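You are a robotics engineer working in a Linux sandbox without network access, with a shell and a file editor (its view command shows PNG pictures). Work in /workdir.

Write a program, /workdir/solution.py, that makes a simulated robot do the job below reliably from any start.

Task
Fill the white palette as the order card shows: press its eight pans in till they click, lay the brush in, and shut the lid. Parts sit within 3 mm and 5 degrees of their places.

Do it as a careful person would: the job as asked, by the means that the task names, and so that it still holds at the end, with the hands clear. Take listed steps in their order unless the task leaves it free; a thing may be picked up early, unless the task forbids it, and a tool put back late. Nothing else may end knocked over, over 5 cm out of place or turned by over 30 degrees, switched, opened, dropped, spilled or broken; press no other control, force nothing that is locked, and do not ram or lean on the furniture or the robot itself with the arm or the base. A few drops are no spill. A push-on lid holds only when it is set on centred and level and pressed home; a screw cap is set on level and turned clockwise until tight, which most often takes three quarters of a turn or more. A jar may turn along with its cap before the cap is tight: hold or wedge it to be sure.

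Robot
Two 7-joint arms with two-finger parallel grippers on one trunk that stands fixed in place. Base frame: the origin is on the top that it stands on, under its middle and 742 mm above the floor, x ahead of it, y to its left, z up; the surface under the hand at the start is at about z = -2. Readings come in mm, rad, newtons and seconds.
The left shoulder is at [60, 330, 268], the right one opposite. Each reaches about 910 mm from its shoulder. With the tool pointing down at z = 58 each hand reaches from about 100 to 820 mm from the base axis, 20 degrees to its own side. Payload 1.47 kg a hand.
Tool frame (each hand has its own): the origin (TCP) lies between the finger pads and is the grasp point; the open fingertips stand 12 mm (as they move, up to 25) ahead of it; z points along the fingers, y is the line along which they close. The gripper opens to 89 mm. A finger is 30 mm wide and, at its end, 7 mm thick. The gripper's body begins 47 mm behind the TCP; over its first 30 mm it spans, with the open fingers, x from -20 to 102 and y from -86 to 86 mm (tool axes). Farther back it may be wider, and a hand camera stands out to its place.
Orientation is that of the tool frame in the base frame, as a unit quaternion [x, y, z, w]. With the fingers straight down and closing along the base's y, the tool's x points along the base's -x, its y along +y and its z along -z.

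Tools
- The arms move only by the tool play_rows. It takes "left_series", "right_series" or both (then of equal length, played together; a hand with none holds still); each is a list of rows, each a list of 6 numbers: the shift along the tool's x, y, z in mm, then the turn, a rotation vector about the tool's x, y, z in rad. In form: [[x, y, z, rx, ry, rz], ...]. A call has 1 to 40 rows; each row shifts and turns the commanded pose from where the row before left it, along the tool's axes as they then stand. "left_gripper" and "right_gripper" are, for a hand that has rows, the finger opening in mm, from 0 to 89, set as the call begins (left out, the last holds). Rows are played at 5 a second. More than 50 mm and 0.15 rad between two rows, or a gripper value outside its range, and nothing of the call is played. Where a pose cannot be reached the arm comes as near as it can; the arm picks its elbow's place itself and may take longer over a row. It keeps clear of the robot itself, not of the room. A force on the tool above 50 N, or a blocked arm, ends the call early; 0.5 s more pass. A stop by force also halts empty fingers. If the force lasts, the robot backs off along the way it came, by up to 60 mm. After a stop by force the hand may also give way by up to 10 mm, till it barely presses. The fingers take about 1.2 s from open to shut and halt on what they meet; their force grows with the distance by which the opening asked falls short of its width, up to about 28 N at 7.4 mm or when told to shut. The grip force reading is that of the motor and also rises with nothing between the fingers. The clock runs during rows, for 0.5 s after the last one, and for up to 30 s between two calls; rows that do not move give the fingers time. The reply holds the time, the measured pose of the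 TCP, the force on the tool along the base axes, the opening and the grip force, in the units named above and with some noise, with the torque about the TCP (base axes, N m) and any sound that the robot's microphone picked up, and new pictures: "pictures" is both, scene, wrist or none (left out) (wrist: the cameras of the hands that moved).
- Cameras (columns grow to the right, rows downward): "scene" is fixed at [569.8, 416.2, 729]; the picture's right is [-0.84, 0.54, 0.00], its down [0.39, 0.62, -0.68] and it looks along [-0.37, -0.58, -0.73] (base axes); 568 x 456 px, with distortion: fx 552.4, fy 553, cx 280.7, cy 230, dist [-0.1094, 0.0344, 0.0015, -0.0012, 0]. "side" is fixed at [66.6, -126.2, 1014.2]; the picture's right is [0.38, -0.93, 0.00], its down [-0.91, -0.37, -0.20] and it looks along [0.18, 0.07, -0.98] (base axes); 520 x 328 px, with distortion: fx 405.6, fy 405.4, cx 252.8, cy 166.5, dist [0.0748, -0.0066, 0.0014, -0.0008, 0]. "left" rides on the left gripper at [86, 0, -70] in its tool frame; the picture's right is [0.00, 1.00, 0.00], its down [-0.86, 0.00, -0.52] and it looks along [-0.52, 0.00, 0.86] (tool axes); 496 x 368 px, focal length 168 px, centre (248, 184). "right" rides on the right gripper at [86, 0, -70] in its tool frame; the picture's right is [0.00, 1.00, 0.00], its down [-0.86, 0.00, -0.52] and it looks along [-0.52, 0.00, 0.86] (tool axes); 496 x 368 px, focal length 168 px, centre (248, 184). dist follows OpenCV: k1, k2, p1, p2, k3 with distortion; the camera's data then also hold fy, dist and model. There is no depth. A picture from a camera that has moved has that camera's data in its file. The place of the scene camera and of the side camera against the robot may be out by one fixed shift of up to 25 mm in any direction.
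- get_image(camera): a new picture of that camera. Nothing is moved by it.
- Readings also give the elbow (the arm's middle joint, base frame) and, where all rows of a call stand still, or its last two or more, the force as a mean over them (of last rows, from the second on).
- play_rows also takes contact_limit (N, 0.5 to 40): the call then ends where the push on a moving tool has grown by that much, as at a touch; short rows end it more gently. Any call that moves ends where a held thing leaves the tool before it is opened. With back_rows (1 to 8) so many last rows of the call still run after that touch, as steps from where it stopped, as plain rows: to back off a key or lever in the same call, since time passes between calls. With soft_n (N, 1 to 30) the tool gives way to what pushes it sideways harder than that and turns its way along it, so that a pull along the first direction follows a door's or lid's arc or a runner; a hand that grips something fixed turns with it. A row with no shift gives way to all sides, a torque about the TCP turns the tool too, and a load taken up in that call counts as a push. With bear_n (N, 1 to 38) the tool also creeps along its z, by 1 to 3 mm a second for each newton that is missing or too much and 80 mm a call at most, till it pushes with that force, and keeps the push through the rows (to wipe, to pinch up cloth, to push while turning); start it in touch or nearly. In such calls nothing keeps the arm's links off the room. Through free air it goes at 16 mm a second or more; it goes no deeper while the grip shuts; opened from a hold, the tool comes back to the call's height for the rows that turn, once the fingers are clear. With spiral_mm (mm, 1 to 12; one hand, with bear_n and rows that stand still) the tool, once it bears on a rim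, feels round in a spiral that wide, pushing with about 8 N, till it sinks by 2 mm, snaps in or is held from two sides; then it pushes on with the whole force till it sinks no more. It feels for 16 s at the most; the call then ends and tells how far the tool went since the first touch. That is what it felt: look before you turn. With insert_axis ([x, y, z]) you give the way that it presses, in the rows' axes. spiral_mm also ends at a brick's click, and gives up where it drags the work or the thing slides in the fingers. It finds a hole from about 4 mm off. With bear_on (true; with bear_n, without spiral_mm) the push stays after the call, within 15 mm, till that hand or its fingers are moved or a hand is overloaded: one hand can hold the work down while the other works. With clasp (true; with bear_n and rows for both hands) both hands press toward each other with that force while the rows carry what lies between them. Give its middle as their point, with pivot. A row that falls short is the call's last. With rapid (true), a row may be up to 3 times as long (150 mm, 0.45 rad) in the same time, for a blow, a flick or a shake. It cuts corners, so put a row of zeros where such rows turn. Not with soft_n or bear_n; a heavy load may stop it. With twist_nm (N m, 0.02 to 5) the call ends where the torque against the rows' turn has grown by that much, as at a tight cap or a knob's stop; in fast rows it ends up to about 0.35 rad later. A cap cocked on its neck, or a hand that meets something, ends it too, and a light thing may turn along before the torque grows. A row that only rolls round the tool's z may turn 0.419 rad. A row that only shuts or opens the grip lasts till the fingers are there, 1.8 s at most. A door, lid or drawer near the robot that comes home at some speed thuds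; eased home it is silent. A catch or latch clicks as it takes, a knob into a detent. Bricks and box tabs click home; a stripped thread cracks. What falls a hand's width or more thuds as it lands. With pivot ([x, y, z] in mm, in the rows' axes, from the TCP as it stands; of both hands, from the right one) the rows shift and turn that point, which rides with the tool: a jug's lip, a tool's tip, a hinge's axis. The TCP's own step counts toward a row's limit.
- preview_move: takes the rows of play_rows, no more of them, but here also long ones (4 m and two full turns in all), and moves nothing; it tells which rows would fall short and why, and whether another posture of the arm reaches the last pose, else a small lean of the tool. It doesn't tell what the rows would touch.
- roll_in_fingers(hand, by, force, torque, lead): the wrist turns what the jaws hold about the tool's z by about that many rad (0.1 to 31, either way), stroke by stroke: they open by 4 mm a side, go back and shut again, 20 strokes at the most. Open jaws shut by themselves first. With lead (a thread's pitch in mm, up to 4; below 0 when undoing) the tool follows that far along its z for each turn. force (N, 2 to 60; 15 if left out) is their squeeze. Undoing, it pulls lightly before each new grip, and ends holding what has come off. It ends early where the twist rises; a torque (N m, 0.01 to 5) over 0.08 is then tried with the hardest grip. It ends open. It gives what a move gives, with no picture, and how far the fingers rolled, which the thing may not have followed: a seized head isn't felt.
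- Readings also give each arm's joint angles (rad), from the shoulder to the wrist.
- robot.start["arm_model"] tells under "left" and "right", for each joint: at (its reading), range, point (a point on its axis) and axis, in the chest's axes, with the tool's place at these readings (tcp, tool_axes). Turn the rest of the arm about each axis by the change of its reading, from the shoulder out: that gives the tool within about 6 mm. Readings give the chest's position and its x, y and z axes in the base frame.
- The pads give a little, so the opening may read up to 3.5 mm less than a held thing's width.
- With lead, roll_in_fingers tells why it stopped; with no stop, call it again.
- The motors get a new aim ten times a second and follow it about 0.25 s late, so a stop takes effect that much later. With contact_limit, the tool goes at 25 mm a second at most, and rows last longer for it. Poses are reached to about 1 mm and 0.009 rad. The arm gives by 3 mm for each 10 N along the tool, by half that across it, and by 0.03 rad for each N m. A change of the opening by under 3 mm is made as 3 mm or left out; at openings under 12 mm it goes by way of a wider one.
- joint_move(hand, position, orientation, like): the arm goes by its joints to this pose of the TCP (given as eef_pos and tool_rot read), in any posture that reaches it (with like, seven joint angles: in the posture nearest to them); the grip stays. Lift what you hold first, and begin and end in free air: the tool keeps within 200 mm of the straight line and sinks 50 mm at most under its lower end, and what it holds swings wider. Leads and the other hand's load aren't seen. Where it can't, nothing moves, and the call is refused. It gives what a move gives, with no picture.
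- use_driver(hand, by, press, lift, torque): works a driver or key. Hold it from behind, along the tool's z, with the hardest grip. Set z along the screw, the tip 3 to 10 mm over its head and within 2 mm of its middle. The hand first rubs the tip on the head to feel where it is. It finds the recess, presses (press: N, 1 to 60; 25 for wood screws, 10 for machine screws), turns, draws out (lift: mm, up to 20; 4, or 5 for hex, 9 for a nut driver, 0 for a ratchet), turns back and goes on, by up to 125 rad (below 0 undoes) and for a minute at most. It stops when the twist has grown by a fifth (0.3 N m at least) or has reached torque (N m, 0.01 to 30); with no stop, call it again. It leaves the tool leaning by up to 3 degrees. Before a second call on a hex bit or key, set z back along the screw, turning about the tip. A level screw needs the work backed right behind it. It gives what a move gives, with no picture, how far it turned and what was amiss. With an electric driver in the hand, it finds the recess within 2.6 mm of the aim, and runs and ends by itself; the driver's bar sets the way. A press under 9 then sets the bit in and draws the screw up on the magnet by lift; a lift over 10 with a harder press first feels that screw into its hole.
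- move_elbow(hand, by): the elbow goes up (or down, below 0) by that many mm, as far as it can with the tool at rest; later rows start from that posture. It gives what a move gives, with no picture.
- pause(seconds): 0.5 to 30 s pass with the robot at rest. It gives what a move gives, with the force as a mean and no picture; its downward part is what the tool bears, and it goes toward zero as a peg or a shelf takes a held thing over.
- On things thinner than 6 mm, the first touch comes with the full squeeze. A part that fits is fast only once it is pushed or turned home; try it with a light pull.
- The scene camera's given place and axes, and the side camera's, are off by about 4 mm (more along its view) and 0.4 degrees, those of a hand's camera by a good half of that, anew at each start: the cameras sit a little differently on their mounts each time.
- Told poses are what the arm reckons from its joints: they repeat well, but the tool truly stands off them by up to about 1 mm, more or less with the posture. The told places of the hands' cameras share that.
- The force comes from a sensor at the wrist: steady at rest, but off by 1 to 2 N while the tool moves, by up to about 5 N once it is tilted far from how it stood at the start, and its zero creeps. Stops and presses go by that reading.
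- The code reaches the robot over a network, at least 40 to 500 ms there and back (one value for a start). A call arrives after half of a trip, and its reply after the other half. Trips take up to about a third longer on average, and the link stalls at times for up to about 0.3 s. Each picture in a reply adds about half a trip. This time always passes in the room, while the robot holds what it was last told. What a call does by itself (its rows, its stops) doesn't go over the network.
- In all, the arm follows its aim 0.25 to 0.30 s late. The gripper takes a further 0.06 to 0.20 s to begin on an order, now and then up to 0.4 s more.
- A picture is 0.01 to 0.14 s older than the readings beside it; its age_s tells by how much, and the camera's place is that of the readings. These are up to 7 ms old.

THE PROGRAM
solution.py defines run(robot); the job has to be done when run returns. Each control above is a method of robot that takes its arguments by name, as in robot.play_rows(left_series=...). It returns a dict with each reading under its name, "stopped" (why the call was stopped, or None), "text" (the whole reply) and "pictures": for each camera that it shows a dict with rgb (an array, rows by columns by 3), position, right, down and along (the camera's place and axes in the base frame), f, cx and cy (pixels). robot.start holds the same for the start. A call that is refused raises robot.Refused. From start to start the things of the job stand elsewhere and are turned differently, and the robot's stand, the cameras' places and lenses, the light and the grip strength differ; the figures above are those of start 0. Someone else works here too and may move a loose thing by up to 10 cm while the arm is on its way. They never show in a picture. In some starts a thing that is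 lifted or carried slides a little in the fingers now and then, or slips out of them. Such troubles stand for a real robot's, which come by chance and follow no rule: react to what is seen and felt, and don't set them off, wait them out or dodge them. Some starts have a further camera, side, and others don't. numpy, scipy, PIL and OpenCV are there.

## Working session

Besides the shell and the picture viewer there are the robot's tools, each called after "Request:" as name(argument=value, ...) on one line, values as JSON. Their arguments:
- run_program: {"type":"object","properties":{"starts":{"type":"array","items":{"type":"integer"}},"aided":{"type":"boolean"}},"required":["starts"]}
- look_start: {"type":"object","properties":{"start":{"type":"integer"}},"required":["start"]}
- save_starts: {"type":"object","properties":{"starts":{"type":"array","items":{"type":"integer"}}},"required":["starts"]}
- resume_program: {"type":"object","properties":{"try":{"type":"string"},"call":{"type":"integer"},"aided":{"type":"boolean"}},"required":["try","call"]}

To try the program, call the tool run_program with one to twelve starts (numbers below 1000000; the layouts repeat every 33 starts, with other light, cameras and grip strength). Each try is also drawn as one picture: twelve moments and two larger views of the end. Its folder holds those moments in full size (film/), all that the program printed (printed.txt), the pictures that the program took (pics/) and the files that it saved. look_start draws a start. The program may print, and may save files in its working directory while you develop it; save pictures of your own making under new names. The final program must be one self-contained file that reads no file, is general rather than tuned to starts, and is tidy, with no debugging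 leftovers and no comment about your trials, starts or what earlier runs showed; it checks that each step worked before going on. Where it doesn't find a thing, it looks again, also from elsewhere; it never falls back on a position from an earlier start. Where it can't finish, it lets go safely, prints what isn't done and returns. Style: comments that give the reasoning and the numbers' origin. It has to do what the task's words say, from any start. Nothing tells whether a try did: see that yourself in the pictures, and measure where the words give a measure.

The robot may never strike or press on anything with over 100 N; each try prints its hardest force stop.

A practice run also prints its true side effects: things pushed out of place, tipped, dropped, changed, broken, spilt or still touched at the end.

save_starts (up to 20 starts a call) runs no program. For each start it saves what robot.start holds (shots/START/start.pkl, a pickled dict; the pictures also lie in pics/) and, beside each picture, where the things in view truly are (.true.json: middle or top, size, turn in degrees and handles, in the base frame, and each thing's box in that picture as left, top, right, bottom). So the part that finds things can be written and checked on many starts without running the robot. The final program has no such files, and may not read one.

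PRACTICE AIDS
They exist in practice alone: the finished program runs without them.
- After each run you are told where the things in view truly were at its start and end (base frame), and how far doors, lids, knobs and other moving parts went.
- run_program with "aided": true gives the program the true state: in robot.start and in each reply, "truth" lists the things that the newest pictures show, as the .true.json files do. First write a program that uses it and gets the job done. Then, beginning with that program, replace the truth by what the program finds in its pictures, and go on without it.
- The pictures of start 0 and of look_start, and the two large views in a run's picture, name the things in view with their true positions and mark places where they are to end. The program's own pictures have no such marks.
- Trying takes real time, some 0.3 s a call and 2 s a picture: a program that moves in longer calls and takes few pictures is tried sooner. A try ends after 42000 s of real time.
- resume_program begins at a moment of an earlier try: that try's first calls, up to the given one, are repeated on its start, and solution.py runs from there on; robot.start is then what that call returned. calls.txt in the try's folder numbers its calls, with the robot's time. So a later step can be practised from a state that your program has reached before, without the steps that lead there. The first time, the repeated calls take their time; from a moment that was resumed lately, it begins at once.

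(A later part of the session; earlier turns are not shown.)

View /workdir/tmp/a.png

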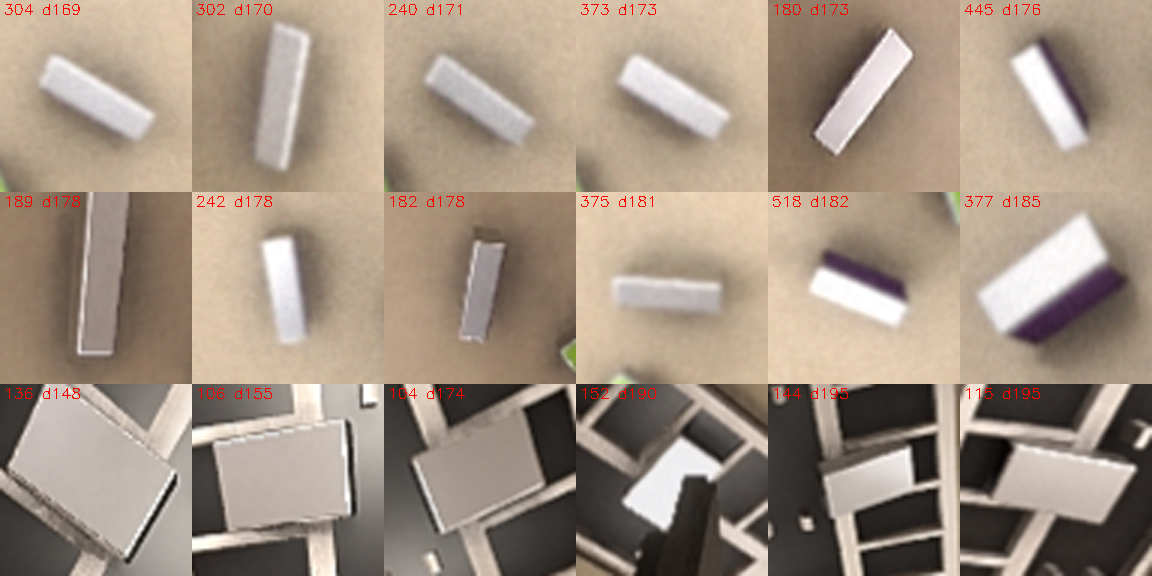

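```bash
cd /workdir && ls src dev && wc -l src/* && cat src/s0_head.py src/s1_geom.py
```

```text
dev:
build.py
common.py
dbg.py
ed.py
feas.py
feas.sh
ins.py
legs.py
lg.sh
maps.py
mk.sh
moves.py
ov.py
pal.py
refs.py
show.py
t_survey.py
tap.py
troom.py
vc.py
x_guard.py
x_survey.py
xbase.py
xkin.py

src:
s0_head.py
s1_geom.py
s2_plan.py
s3_arms.py
s4_view.py
s5_scene.py
s6_eyes.py
s7_job.py
   44 src/s0_head.py
  163 src/s1_geom.py
  458 src/s2_plan.py
  158 src/s3_arms.py
  148 src/s4_view.py
  316 src/s5_scene.py
  200 src/s6_eyes.py
  417 src/s7_job.py
 1904 total
"""Fill the eyeshadow palette as the order card shows, lay the brush in and shut the lid.

Lengths are in mm, angles in rad and forces in N. The file has four parts:
geometry of the arms, motion planning, vision, and the job itself.
"""
import collections
import contextlib
import copy
import itertools

import cv2
import numpy as np
from scipy import ndimage
from scipy.optimize import least_squares, linear_sum_assignment
from scipy.sparse.csgraph import dijkstra
from scipy.spatial.transform import Rotation
from scipy.special import ndtr

# ---------------------------------------------------------------------------------------------
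# Sizes of the parts, measured in close-up pictures and by touch. The palette's frame has its
# origin on the table under the middle of the deck, u along the row of wells, v toward the hinge.
# ---------------------------------------------------------------------------------------------
DECK = np.array([206., 92., 8.])
WELL = np.array([21., 35.])
WELL_U = np.arange(-84., 85., 24.)
WELL_V = -22.5
TROUGH = np.array([132.4, 40.])
TROUGH_V = 22.3
HINGE = np.array([0., 47., 9.5])
LID_LENGTH, LID_THICKNESS = 93., 9.5
LID_OPEN, LID_STOP = np.radians([126, 135])
PAN = np.array([20., 34., 10.])
BRUSH = np.array([128., 12., 12.])
HANDLE = np.array([70., 12.])
BRUSH_STAND = np.array([70., 36., 15.])
CARD_WIDTH, CARD_LENGTH, CARD_SLOPE = 420., 300., np.radians(62)
SWATCH = np.array([36., 64.])
SWATCH_U, SWATCH_V = 44.5 * np.arange(-3.5, 4), 132.  # on the card's face, from the middle of its foot

UP = np.array([0., 0., 1.])


class Setback(Exception):
    """A step didn't work out; the job takes a new look and tries again."""


# =============================================================================================
# Geometry of the arms
# =============================================================================================
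# From robot.start["arm_model"]: joints turn about z and y by turns, LINKS leads from each joint
# to the next, and the left arm is the right one's mirror image.
HANDS = ('left', 'right')
OTHER = {'left': 'right', 'right': 'left'}
SIDE = {'left': 1., 'right': -1.}
SHOULDER = {hand: np.array([60., 330. * SIDE[hand], 268.]) for hand in HANDS}
SENSE = {'left': np.array([-1., 1, -1, 1, -1, 1, -1]), 'right': np.ones(7)}
LINKS = np.array([[0, 0, 0], [0, 0, 0], [0, 0, 293], [52.5, 0, 0], [-77.5, 0, 342.5], [0, 0, 0],
                  [-76, 0, 97]])
TOOL_LENGTH = 149.8
JOINT_MIN = np.array([-3.054, -2.024, -3.054, -.052, -3.054, -1.658, -3.054])
JOINT_MAX = np.array([3.054, 2.059, 3.054, 3.159, 3.054, 3.106, 3.054])
# Rows that run the last joint into its stop make the elbow swing down, hence its wide margin.
JOINT_MARGIN = np.array([.1, .08, .1, .03, .1, .08, .22])


def turn(axis, angle):
    """Rotation matrices about coordinate axis 0, 1 or 2."""
    angle = np.asarray(angle, float)
    R = np.zeros(angle.shape + (3, 3))
    i, j = (axis + 1) % 3, (axis + 2) % 3
    R[..., axis, axis] = 1
    R[..., i, i] = R[..., j, j] = np.cos(angle)
    R[..., j, i] = np.sin(angle)
    R[..., i, j] = -np.sin(angle)
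    return R


def wrap(angle, period=2 * np.pi):
    return (angle + period / 2) % period - period / 2


def heading(vector):
    return np.arctan2(vector[1], vector[0])


def pointing_down(yaw, tilt=0.):
    """Tool axes with the camera's side toward yaw; a positive tilt leans the hand away from it."""
    return turn(2, yaw) @ np.diag([1., -1, -1]) @ turn(1, tilt)


def finger_reach(opening):
    """How far the fingertips stand ahead of the TCP: they swing on links 55 mm long."""
    return np.sqrt(55 ** 2 - (opening / 2 - 9) ** 2) - 29.7


def low_corner(R, opening):
    """From the TCP to the fingertips' lowest point, or to their middle if they are level."""
    return R @ [-15 * np.sign(R[2, 0].round(1)), 0, finger_reach(opening)]


def link_frames(hand, q):
    """Origins and axes of the seven links and, last, of the tool, for one posture or many."""
    q = np.asarray(q) * SENSE[hand]
    p, R, frames = SHOULDER[hand], np.broadcast_to(np.eye(3), q.shape[:-1] + (3, 3)), []
    for i in range(7):
        p = p + R @ LINKS[i]
        R = R @ turn(1 if i % 2 else 2, q[..., i])
        frames.append((p, R))
    return frames + [(p + R[..., 2] * TOOL_LENGTH, R * [-1, -1, 1])]


def postures(hand, p, R, step=.03):
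    """All postures that reach a pose, in closed form for each sampled angle of the last joint."""
    upright = wrap(heading(p - SHOULDER[hand]) - heading(R[:, 1]) - np.pi / 2)
    q7 = np.arange(-3., 3., step) + (upright + 3) % step
    R6 = (R * [-1, -1, 1]) @ turn(2, -q7)
    wrist = p - R[:, 2] * TOOL_LENGTH - R6 @ LINKS[6] - SHOULDER[hand]
    span = np.linalg.norm(wrist, axis=1, keepdims=True)
    # The distance from shoulder to wrist fixes the elbow's angle.
    upper, fore = LINKS[2] + LINKS[3], LINKS[4]
    bend = (span[:, 0] ** 2 - upper @ upper - fore @ fore) / (2 * np.sqrt(upper @ upper * fore @ fore))
    q4 = np.arccos(np.clip(bend, -1, 1)) + np.arctan2(upper[0], upper[2]) - np.arctan2(fore[0], fore[2])
    R4 = turn(1, q4)
    line = (upper + R4 @ fore) / span
    across = np.broadcast_to([0., 1, 0], line.shape)
    plane = np.stack([line, across, np.cross(line, across)], -1)
    # The arm's plane swivels about that line until the forearm is square to the sixth axis.
    forearm = np.einsum('nji,nj->ni', plane, R4[..., 2])
    e1 = wrist / span
    along = (R6[..., 1] * e1).sum(1, keepdims=True)
    square = R6[..., 1] - along * e1
    size = np.linalg.norm(square, axis=1, keepdims=True) + 1e-9
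    square /= size
    cosine = -forearm[:, :1] * along / (forearm[:, 2:] * size + 1e-12)
    valid = (abs(bend) < .99) & (abs(cosine[:, 0]) < 1)
    found = []
    for swivel in (1, -1):
        e3 = cosine * square + swivel * np.sqrt(np.clip(1 - cosine ** 2, 0, 1)) * np.cross(e1, square)
        R3 = np.stack([e1, np.cross(e3, e1), e3], -1) @ plane.transpose(0, 2, 1)
        W = (R3 @ R4).transpose(0, 2, 1) @ R6
        q5, q6 = np.arctan2(-W[:, 0, 1], W[:, 1, 1]), np.arctan2(-W[:, 2, 0], W[:, 2, 2])
        for s in (1, -1):
            q1, q3 = np.arctan2(s * R3[:, 1, 2], s * R3[:, 0, 2]), np.arctan2(s * R3[:, 2, 1], -s * R3[:, 2, 0])
            q2 = s * np.arccos(np.clip(R3[:, 2, 2], -1, 1))
            found.append(np.stack([q1, q2, q3, q4, q5, q6, q7], 1)[valid] * SENSE[hand])
    q = np.concatenate(found)
    return q[((q > JOINT_MIN + JOINT_MARGIN) & (q < JOINT_MAX - JOINT_MARGIN)).all(1)]


def strain(q):
    """How far a posture is from the plain one: elbow up and the whole arm in one upright plane."""
    return q[..., 2] ** 2 + .3 * q[..., 4] ** 2


def plain_posture(hand, p, R):
    q = postures(hand, p, R)
    return q[np.argmin(strain(q))] if len(q) else None


def nearest_posture(hand, p, R, like):
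    q = postures(hand, p, R, .015)
    return q[np.argmin(((q - like) ** 2).sum(1))] if len(q) else None


def capsule(a, b, radius):
    """Spheres (x, y, z, radius) along a line, close enough together to pass for a rod."""
    count = int(np.linalg.norm(np.subtract(b, a)) / (.8 * radius)) + 2
    return np.linspace([*a, radius], [*b, radius], count)


# The right arm's outline as (link, end, end, radius), fitted to pictures of the robot.
ARM_SHAPE = [(0, (0, 0, -225), (0, 0, 0), 49), (1, (0, 0, 0), (0, 76, 0), 48),
             (1, (0, 82, 0), (0, 72, 105), 40), (1, (0, 55, 110), (0, 0, 110), 45),
             (1, (0, 0, 140), (0, 0, 175), 45), (2, (0, 0, -88), (52.5, 0, 0), 45),
             (3, (0, -36, 0), (0, -70, 0), 44), (3, (0, -85, 0), (-77.5, -80, 100), 34),
             (3, (-77.5, -65, 100), (-77.5, 0, 100), 42), (4, (0, 0, -210), (0, 0, -150), 40),
             (4, (0, -15, -130), (0, -62, -70), 30), (4, (0, -62, -46), (0, -62, 0), 30),
             (4, (0, -52, 0), (0, -26, 0), 39), (5, (0, 0, 0), (-76, 0, -5), 40),
             (5, (-76, 0, 25), (-76, 0, 85), 40)]
ARM_SPHERES = [np.concatenate([capsule(*rod) for k, *rod in ARM_SHAPE if k == link]) for link in range(6)]
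# The robot's own guard halts an arm about 5 mm from itself and 30 mm from the other arm.
ARM_ROOM, ROOM_BETWEEN_ARMS = 7., 33.


def hand_spheres(opening):
    """The gripper with its camera, in the tool frame. All but the fingers have 3 mm to spare."""
    y, z = opening / 2, finger_reach(opening)
    finger = [(x, y + 3.5, z - 3.5, 3.7) for x in (-12, -4, 4, 12)]
    finger += [(x, y + 6.5, z - back, 7.5) for x in (-8, 8) for back in (15, 27, 39)]
    finger += [(0, y + 13, z - 51, 17), (0, y + 27, z - 69, 20), (0, 40 + y / 2, -68, 20),
               (0, 28, -69, 25), (0, 14, -100, 40), (0, 42, -135, 16)]
    body = [(0, 0, -69, 25), (0, 0, -135, 42), (-42, 0, -95, 26), (-42, 0, -122, 26),
            (92, 0, -82, 29), (62, 0, -104, 18)]
    return np.concatenate([finger, np.multiply(finger, [1, -1, 1, 1]), body])


def placed(spheres, p, R):
    return p[..., None, :] + spheres[:, :3] @ np.swapaxes(R, -1, -2)


def arm_spheres(hand, q, tool):
    """Centres (posture, sphere, xyz) and radii of an arm and of the spheres on its tool."""
    frames = link_frames(hand, np.atleast_2d(q))
    mirror = [1, -SIDE[hand], 1, 1]
    centres = [placed(spheres * mirror, *frame) for spheres, frame in zip(ARM_SPHERES, frames)]
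    radii = [spheres[:, 3] for spheres in ARM_SPHERES]
    return np.concatenate(centres + [placed(tool, *frames[-1])], 1), np.concatenate(radii + [tool[:, 3]])
```

```bash
cd /workdir && cat src/s2_plan.py
```

```text
# =============================================================================================
# The room and the ways through it
# =============================================================================================
class Box:
    """A thing or an obstacle: its middle, axes and size. Rounding turns it into a cylinder."""

    def __init__(self, p, R, size, rounding=0.):
        self.p, self.R, self.size = np.array(p, float), np.array(R, float), np.array(size, float)
        self.rounding = rounding

    @property
    def yaw(self):
        return heading(self.R[:, 1]) - np.pi / 2

    def at(self, *local):
        return self.p + self.R @ np.array(local, float)

    def local(self, points):
        return (points - self.p) @ self.R

    def spheres(self):
        """Spheres that fill the box, in its own frame."""
        r = self.size.min() / 2
        ticks = [np.linspace(r - side / 2, side / 2 - r, int(np.ceil(side / r / 2))) for side in self.size]
        return np.array([(*centre, r) for centre in itertools.product(*ticks)])


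def box_distance(points, boxes):
    """Distance from each point to the nearest of the boxes, negative inside."""
    nearest = np.full(points.shape[:-1], np.inf)
    for box in boxes:
        x, y, z = np.moveaxis(abs(box.local(points)) - box.size / 2 + [box.rounding, box.rounding, 0], -1, 0)
        flat = np.hypot(x.clip(0), y.clip(0)) + np.maximum(x, y).clip(None, 0) - box.rounding
        nearest = np.minimum(nearest, np.hypot(flat.clip(0), z.clip(0)) + np.maximum(flat, z).clip(None, 0))
    return nearest


def sphere_gap(a, radii_a, b, radii_b):
    """Smallest gap between two sets of spheres, for each posture."""
    squared = (a * a).sum(-1)[..., None] + (b * b).sum(-1)[..., None, :] - 2 * a @ np.swapaxes(b, -1, -2)
    return (np.sqrt(squared.clip(0)) - radii_a[:, None] - radii_b).min((-1, -2))


# The robot's fixed parts: the camera mast (foot, neck, plate, leaning pole), then each arm's
# flange and the sockets behind it.
STAND = [Box((0, 0, 25), np.eye(3), (114, 114, 54), 57), Box((0, 0, 75), np.eye(3), (96, 96, 56), 48),
         Box((-25, 0, 109), np.eye(3), (192, 58, 22)), Box((-69, 0, 370), turn(1, -.23), (44, 44, 520), 10)]
STAND += [Box((60, 330 * side, 6), np.eye(3), (128, 128, 24), 64) for side in (1, -1)]
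STAND += [Box((2, 330 * side, 55), np.eye(3), (44, 70, 60)) for side in (1, -1)]


class Room:
    """What is known about the table and the things on it."""

    def __init__(self):
        self.table = -5.  # a first guess, as the robot stands on the table; vision and touch refine it
        self.things = {}  # the loose things by name
        self.palette = None
        self.lid_angle = None
        self.lid_sags = True  # left leaning back, it sinks to its stop as the palette is worked on
        self.filled = set()  # the wells with a pan in them
        self.fixed = []  # the card, the cartons and whatever else must stay untouched
        self.posture = {}
        self.failed = collections.Counter()

    @contextlib.contextmanager
    def trying(self, *way):
        """Counts a setback against a way of doing a step, given from the general to the particular."""
        try:
            yield
        except Setback:
            self.failed.update(way[:length] for length in range(2, len(way) + 1))
            raise

    def doubt(self, *way):
        """What a way costs for the setbacks that it and its kin have had, so that others get their turn."""
        return .5 * sum(self.failed[way[:length]] for length in range(2, len(way) + 1))

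    def changed(self, **changes):
        """A copy for trying out a plan."""
        room = copy.copy(self)
        room.things, room.posture = dict(self.things), dict(self.posture)
        vars(room).update(changes)
        return room

    def lid(self, angle=None):
        R = self.palette.R @ turn(0, -(self.lid_angle if angle is None else angle))
        length = LID_LENGTH + 6  # with its tab
        return Box(self.palette.at(*HINGE) + R @ [0, -length / 2, LID_THICKNESS / 2], R,
                   (DECK[0], length, LID_THICKNESS))

    def deck(self, height=16.):
        """The palette's base; by default as high as the pans and the brush stand in it."""
        return Box(self.palette.at(0, 0, height / 2), self.palette.R, (*DECK[:2], height))

    def seat(self, well, bottom=4.):
        """A pan in its well, or for None the brush in its trough, with its bottom that high."""
        if well is None:
            return Box(self.palette.at(0, TROUGH_V, bottom + BRUSH[2] / 2), self.palette.R, BRUSH)
        return Box(self.palette.at(WELL_U[well], WELL_V, bottom + PAN[2] / 2), self.palette.R, PAN)

    def over_deck(self, point):
        return (abs(self.palette.local(point))[:2] < DECK[:2] / 2 + 3).all()

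    def obstacles(self, ignore=()):
        named = dict(self.things)
        if self.palette is not None:
            named.update(deck=self.deck(), lid=self.lid())
            if self.lid_sags and self.lid_angle > 1.9:
                named.update(sagged_lid=self.lid(LID_STOP))
        return STAND + self.fixed + [box for name, box in named.items() if name not in ignore]

    def clearance(self, hand, q, tool, ignore=()):
        """The least room round the arm in each posture. Ignoring 'table' lets the fingers touch it."""
        centres, radii = arm_spheres(hand, q, tool)
        ends = np.cumsum([len(spheres) for spheres in ARM_SPHERES])
        padded = radii + ARM_ROOM * (np.arange(len(radii)) < ends[-1])
        gap = sphere_gap(centres[:, ends[3] + 3:], padded[ends[3] + 3:], centres[:, :ends[1]], radii[:ends[1]])
        centres, radii, padded = centres[:, ends[0]:], radii[ends[0]:], padded[ends[0]:]
        other = arm_spheres(OTHER[hand], self.posture[OTHER[hand]], hand_spheres(89))
        gap = np.minimum(gap, sphere_gap(centres, radii, *other) - ROOM_BETWEEN_ARMS)
        above = centres[..., 2] - self.table
        if 'table' in ignore:
            above[:, radii < 10] = np.inf
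        return np.minimum(gap, (np.minimum(above, box_distance(centres, self.obstacles(ignore))) - padded).min(1))


def best_posture(room, hand, p, R, tool, ignore=(), wanted=12.):
    """The plainest posture for a pose that leaves room round the arm, with its cost, or None."""
    q = postures(hand, p, R)
    q = q[np.argsort(strain(q))]
    q = q[strain(q) < 3]
    if not len(q):
        return None
    # What the hand itself runs into, no posture can mend.
    most = (box_distance(placed(tool, p, R), room.obstacles(ignore)) - tool[:, 3]).min()
    if most < 0:
        return None
    gap = room.clearance(hand, q[:1], tool, ignore)
    if gap[0] < min(wanted, most - .01):
        q = q[::len(q) // 16 + 1]
        gap = room.clearance(hand, q, tool, ignore)
    cost = strain(q[:len(gap)]) + 2 * (1 - gap / wanted).clip(0) ** 2 + 1e3 * (gap < 0)
    best = np.argmin(cost)
    return (q[best], cost[best]) if gap[best] >= 0 else None


def follow(room, hand, q, R, points, tool, ignore=(), least=0.):
    """The last posture of a straight move through the points, or None if it can't be made."""
    path = [q]
    for p in points:
        q = nearest_posture(hand, p, R, q)
        if q is None or abs(q - path[-1])[3:].max() > .6:
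            return None
        path.append(q)
    return q if room.clearance(hand, np.array(path[1:]), tool, ignore).min() >= least else None


def between(hand, a, b):
    """Postures on the joints' straight way from a to b, some 15 mm apart at the tool."""
    p = link_frames(hand, np.linspace(a, b, 9))[-1][0]
    length = np.linalg.norm(np.diff(p, axis=0), axis=1).sum() + 110 * abs(b - a).max()
    return np.linspace(a, b, int(length / 15) + 3)


def short_legs(hand, a, b):
    """Stops on the joints' straight way from a to b, so close together that joint_move keeps to it.

    It would take a way of its own where the tool strays 200 mm from a line or sinks by 50 mm.
    """
    p = link_frames(hand, np.linspace(a, b, 17))[-1][0]
    if np.linalg.norm(p - np.linspace(p[0], p[-1], 17), axis=1).max() < 140 and p[:, 2].min() > p[[0, -1], 2].min() - 35:
        return [b]
    return short_legs(hand, a, (a + b) / 2) + short_legs(hand, (a + b) / 2, b)


def find_way(room, hand, goal, tool, spare=18., ignore=()):
    """Postures that lead to the goal round all obstacles, or None: a lazily checked roadmap."""
    start = room.posture[hand]
    ends = np.array([start, goal])
    end_p, end_R = link_frames(hand, ends)[-1]
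    end_gap = room.clearance(hand, ends, tool, ignore)

    def free(q):
        # Next to either end there need be no more room than there is at that end.
        away = np.linalg.norm(link_frames(hand, q)[-1][0][:, None] - end_p, axis=2)
        need = np.minimum((end_gap - 3 + .04 * away).min(1), spare)
        return room.clearance(hand, q, tool, ignore) >= np.maximum(need, min(end_gap.min() - 1, 0))

    if free(between(hand, start, goal)).all():
        return short_legs(hand, start, goal)
    nodes = [start, goal]
    for (q, p, R), rise in itertools.product(zip(ends, end_p, end_R), (25, 60, 110, 180)):
        nodes += [nearest_posture(hand, p + rise * UP, R, q), nearest_posture(hand, p - rise * R[:, 2], R, q)]
    nodes = [q for q in nodes if q is not None]
    rng, blocked, clear = np.random.default_rng(0), set(), set()
    bearings = [heading(p - SHOULDER[hand]) for p in end_p]
    for widen in (.2, .5, 1., 1.):
        for _ in range(30):
            bearing = rng.uniform(min(bearings) - widen, max(bearings) + widen)
            p = SHOULDER[hand] + turn(2, bearing)[:, 0] * rng.uniform(190, 560)
            p[2] = end_p[:, 2].min() + rng.uniform(0, 350 * widen)
            q = plain_posture(hand, p, pointing_down(bearing))
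            if q is not None:
                q[6] = rng.choice([start[6], goal[6], rng.uniform(*sorted(ends[:, 6]))])
                nodes += [q] if free(q[None])[0] else []
        q = np.array(nodes)
        p = link_frames(hand, q)[-1][0] * [1, 1, 2]  # climbing counts double, so loads stay low
        length = np.linalg.norm(p[:, None] - p, axis=2) + 100 * abs(q[:, None] - q).max(2) + 100
        for _ in range(150):
            for i, j in blocked:
                length[i, j] = length[j, i] = 0
            before = dijkstra(length, indices=1, return_predecessors=True)[1]
            if before[0] < 0:
                break
            way = [0]
            while way[-1] != 1:
                way.append(before[way[-1]])
            for leg in zip(way, way[1:]):
                if leg not in clear and not free(between(hand, q[leg[0]], q[leg[1]])).all():
                    blocked.add(leg)
                    break
                clear.add(leg)
            else:
                return [stop for i, j in zip(way, way[1:]) for stop in short_legs(hand, q[i], q[j])]
    return None


# Postures of an idle arm, upright and folded outward. Its shoulder bulges by 124 mm on one side,
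# which these turn outward, backward or forward, out of the working arm's way.
PARKS = [np.array([q1, q2, -np.pi / 2 - q1, 2. - lean, 0, np.pi - 2, 0])
         for q1, q2, lean in ((-2.9, .25, .06), (1.3, -.25, .25), (-1.57, .25, .25))]


def parks(room, hand):
    """The parks for an arm, beginning with the one that it is in, if any."""
    return sorted(PARKS, key=lambda park: abs(park - room.posture[hand]).max() > .3)


class Reach:
    """A way to bring one hand to a pose: straight in from a point above, where it can look first."""

    def __init__(self, hand, p, R, opening, back, posture, cost, other):
        self.hand, self.p, self.R, self.opening = hand, p, R, opening
        self.back, self.posture = back, posture  # from the pose to that point, and the joints there
        self.cost, self.other = cost, other  # other is the idle arm's park


def plan_reach(room, hand, p, R, opening, ignore=(), back=40.):
    """How a hand can get to a pose with the other arm parked; None if it can't."""
    tool, ignore, other = hand_spheres(opening), ('table', *ignore), OTHER[hand]
    if (box_distance(placed(tool, p, R), room.obstacles(ignore)) < tool[:, 3]).any():
        return None
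    best = None
    for rank, park in enumerate(parks(room, other)):
        extra = .3 if rank else .15 * (abs(park - room.posture[other]).max() > .3)
        if best is not None and best.cost < extra + .1:
            break
        trial = room.changed(posture={**room.posture, other: park})
        found = best_posture(trial, hand, p, R, tool, ignore)
        if found is None or (best is not None and best.cost <= found[1] + extra):
            continue
        for far, way in itertools.product((back, .6 * back), (-R[:, 2], UP)):
            q = follow(trial, hand, found[0], R, p + np.outer([.25, .5, .75, 1], far * way), tool, ignore)
            if q is not None:
                best = Reach(hand, p, R, opening, far * way, q, found[1] + extra + .5 * (far < back), park)
                break
    return best


class Grip:
    """How a hand holds a thing.

    quarter counts quarter turns about the vertical, and shift moves the thing along the pads.
    A final grip is one in which it goes into the palette: the fingertips then stay 3 mm above
    its bottom, since a pan sinks 2.5 mm into its well before it meets the catch.
    """

    def __init__(self, quarter, tilt, shift, final):
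        self.quarter, self.tilt, self.shift, self.final = quarter, tilt, shift, final
        self.tip_gap = 3. if final else 1.5

    def width(self, thing):
        return thing.size[1 - self.quarter % 2]

    def pose(self, thing):
        yaw = thing.yaw + self.quarter * np.pi / 2
        R, width = pointing_down(yaw, self.tilt), self.width(thing)
        # Tilted fingers hold with their low corner, so that part of the pad goes to the middle.
        p = thing.p - self.shift * turn(2, yaw)[:, 0] - R @ [-10 * np.sin(2 * self.tilt), 0, finger_reach(width) - 4]
        p[2] = thing.p[2] - thing.size[2] / 2 + self.tip_gap - low_corner(R, width)[2]
        return p, R


Option = collections.namedtuple('Option', 'cost grip reach')
NO_OPTION = Option(np.inf, None, None)


def cheapest(options):
    return min(options, key=lambda option: option.cost, default=NO_OPTION)


def press_pose(room, well, grip):
    """Where the shut fingers press a pan that was set in with that grip."""
    seat = room.seat(well, 5.5)
    p, R = grip.pose(seat)
    top = seat.at(0, 0, PAN[2] / 2) - low_corner(R, 0)
    return (top if grip.tilt else np.r_[p[:2], top[2]]), R


def plan_places(room, well, hands=HANDS):
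    """The ways to set a pan into its well, or the brush into its trough."""
    seat, options = room.seat(well, 5.5), []
    for hand, quarter, tilt in itertools.product(hands, (0, 2), (0, .25, -.25)):
        # The fingers are 10 mm wider than a pan and would land on its neighbour, so they stand out
        # toward an empty well. Tilted ones clear both neighbours.
        sides = [] if tilt or well is None else [side for side in (1, -1) if well + side not in room.filled]
        for side in sides or [0]:
            grip = Grip(quarter, tilt, 4 * side * (quarter - 1), True)
            reach = plan_reach(room, hand, *grip.pose(seat), grip.width(seat) + 7, ('deck',))
            if reach and (well is None or plan_reach(room, hand, *press_pose(room, well, grip), 0, ('deck',))):
                options.append(Option(reach.cost + 2 * abs(tilt) + room.doubt(well, hand, tilt, quarter), grip, reach))
    return options


def plan_pick(room, name, hand, grip):
    """The way to take a thing in one grip, with the fingers as wide as its neighbours allow."""
    thing = room.things[name]
    ignore = (name, 'deck') if room.over_deck(thing.p) else (name,)
    for extra, play in ((0, 14), (.7, 8)):
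        reach = plan_reach(room, hand, *grip.pose(thing), grip.width(thing) + play, ignore)
        if reach is not None:
            return Option(reach.cost + extra + room.doubt(name, hand, grip.tilt, grip.quarter), grip, reach)
    return NO_OPTION


def plan_final_pick(room, name, places):
    """The best way to take a thing so that it can go straight on to one of the places."""
    best, tried = NO_OPTION, set()
    for place in sorted(places, key=lambda option: option.cost):
        hand, tilt, shift = hold = place.reach.hand, place.grip.tilt, place.grip.shift
        if hold in tried or place.cost > best.cost - .1:
            continue
        tried.add(hold)
        pick = cheapest(plan_pick(room, name, hand, Grip(quarter, tilt, shift, True)) for quarter in (0, 2))
        best = cheapest([best, pick._replace(cost=pick.cost + place.cost)])
    return best


def plan_any_pick(room, name, limit):
    """The best way to take a thing anyhow, for less than limit."""
    quarters, shifts = ((0, 2), (0, 22, -22)) if name == 'brush' else (range(4), (0,))
    best = NO_OPTION
    for tilt, shift, quarter, hand in itertools.product((0, .25, -.25, .45, -.45, .65, -.62, .8), shifts, quarters, HANDS):
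        extra = 2 * abs(tilt) + abs(shift) / 20
        if extra + .1 < min(limit, best.cost):
            pick = plan_pick(room, name, hand, Grip(quarter, tilt, shift, False))
            best = cheapest([best, pick._replace(cost=pick.cost + extra)])
    return best


def lies_flat(room, name):
    """False for a thing on the palette, and for a brush that may lean on something."""
    thing = room.things[name]
    if name != 'brush':
        return not room.over_deck(thing.p)
    axis = np.linspace(thing.at(-62, 0, 0), thing.at(62, 0, 0), 20)
    return box_distance(axis, room.obstacles((name,))[len(STAND):]).min() > 2


def plan_fetch(room, name, well):
    """The best next step toward putting a thing in, as (Option, angle for the lid).

    A grip that isn't final means laying the thing aside and taking it anew, which costs 1.2;
    swinging the lid out of the way or back costs 1.
    """
    bare = room.changed()
    del bare.things[name]
    open_angle = LID_OPEN if room.lid_angle < LID_OPEN - .12 else room.lid_angle
    open_places = plan_places(bare.changed(lid_angle=open_angle), well)
    best, best_angle = NO_OPTION, room.lid_angle
    for angle in [room.lid_angle] + [a for a in (open_angle, 1.75, 1.4, 1.05, .8) if abs(a - room.lid_angle) > .1]:
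        swing = float(angle != room.lid_angle)
        if swing + cheapest(open_places).cost >= best.cost:
            break
        trial = room.changed(lid_angle=angle)
        places = open_places if angle == open_angle else plan_places(bare.changed(lid_angle=angle), well)
        pick = plan_final_pick(trial, name, places) if lies_flat(room, name) else NO_OPTION
        later = 1.2 + min(cheapest(places).cost, cheapest(open_places).cost + 1)
        aside = plan_any_pick(trial, name, min(pick.cost, best.cost - swing) - later)
        pick = cheapest([pick, aside._replace(cost=aside.cost + later)])
        if pick.cost + swing < best.cost:
            best, best_angle = pick._replace(cost=pick.cost + swing), angle
    return best, best_angle


def spot_name(point):
    return tuple(point[:2] // 60)


def plan_aside(room, hand, name, well, grip, held):
    """A free spot for the thing in the hand, from which it can be taken in a final grip."""
    # Whichever way the table stands, it covers this area between the arms.
    spots = np.array([(x, y, room.table + held.size[2] / 2) for x in range(150, 401, 15) for y in range(-270, 271, 15)])
    space = np.minimum(*(box_distance(spots + height * UP, room.obstacles()) for height in (0, 70)))
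    space -= held.size.max() / 2
    merit = space.clip(None, 75) - .04 * np.linalg.norm(spots - held.p, axis=1) - 1e3 * (space < 15)
    after = room.changed(lid_angle=max(room.lid_angle, LID_OPEN - .03))
    places, best = plan_places(after, well), NO_OPTION
    while merit.max() > -500 and best.cost > cheapest(places).cost + .6:
        spot = spots[merit.argmax()]
        merit[np.linalg.norm(spots - spot, axis=1) < 60] = -1e3
        for spin in np.radians([0, 45, -45, 90, -90, 135, -135, 180]):
            after.things[name] = thing = Box(spot, turn(2, held.yaw + spin), held.size)
            reach = plan_reach(room, hand, *grip.pose(thing), grip.width(thing) + 10)
            if reach is not None and reach.cost < best.cost:
                onward = min(plan_final_pick(after, name, places).cost, 20)
                best = cheapest([best, Option(reach.cost + onward + .05 * abs(spin) + 2 * room.doubt('spot', spot_name(reach.p)), grip, reach)])
    return best


def lid_push(room, angle, closing, u, R):
    """The TCP of shut fingers that push the lid at that angle, 14 mm in from its free edge."""
    F, v = room.palette.R @ turn(0, -angle), room.palette.R[:, 1]
    rim = room.palette.at(u, *HINGE[1:]) + F @ [0, -LID_LENGTH - 2, LID_THICKNESS * closing]
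    # They push the edge with their side, except where the lid's top faces up at them.
    tip = rim + 14 * (F[:, 1] if closing and F[:, 2] @ R[:, 2] < 0 else R[:, 2])
    tip += (1 if closing else -1) * (abs(v @ R[:, :2]) @ [15, 8]) * v
    return tip - R[:, 2] * finger_reach(0) + 15 * abs(R[2, 0]) * UP


def plan_lid(room, target):
    """How to push the lid along its arc to an angle, as (Reach, u, quarter), or None."""
    sense = np.sign(target - room.lid_angle)
    angles = np.linspace(room.lid_angle, target, 5)
    room = room.changed(lid_sags=False)
    choices = itertools.product((0, .3, -.3), (0, 45, -45, 92, -92), (.17, .1), range(4), HANDS)
    best, least = None, np.inf
    for tilt, u, run_up, quarter, hand in choices:
        extra = 2 * abs(tilt) + abs(u) / 120 + .5 * (run_up < .17) + room.doubt('lid', hand, u, quarter)
        if extra + .1 >= least:
            continue
        R = pointing_down(room.palette.yaw + quarter * np.pi / 2, tilt)
        reach = plan_reach(room, hand, lid_push(room, angles[0] - sense * run_up, sense < 0, u, R), R, 0)
        if reach is None or reach.cost + extra >= least:
            continue
        q, trial = reach.posture, room.changed(posture={**room.posture, OTHER[hand]: reach.other})
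        for angle in angles:
            # The lid is taken to be a little ahead, so that the intended touch doesn't count.
            trial.lid_angle, p = angle + .12 * sense, lid_push(room, angle, sense < 0, u, R)
            q = follow(trial, hand, q, R, [p - 30 * R[:, 2], p], hand_spheres(0), ('deck',))
            if q is None:
                break
        else:
            best, least = (reach, u, quarter), reach.cost + extra
    return best
```

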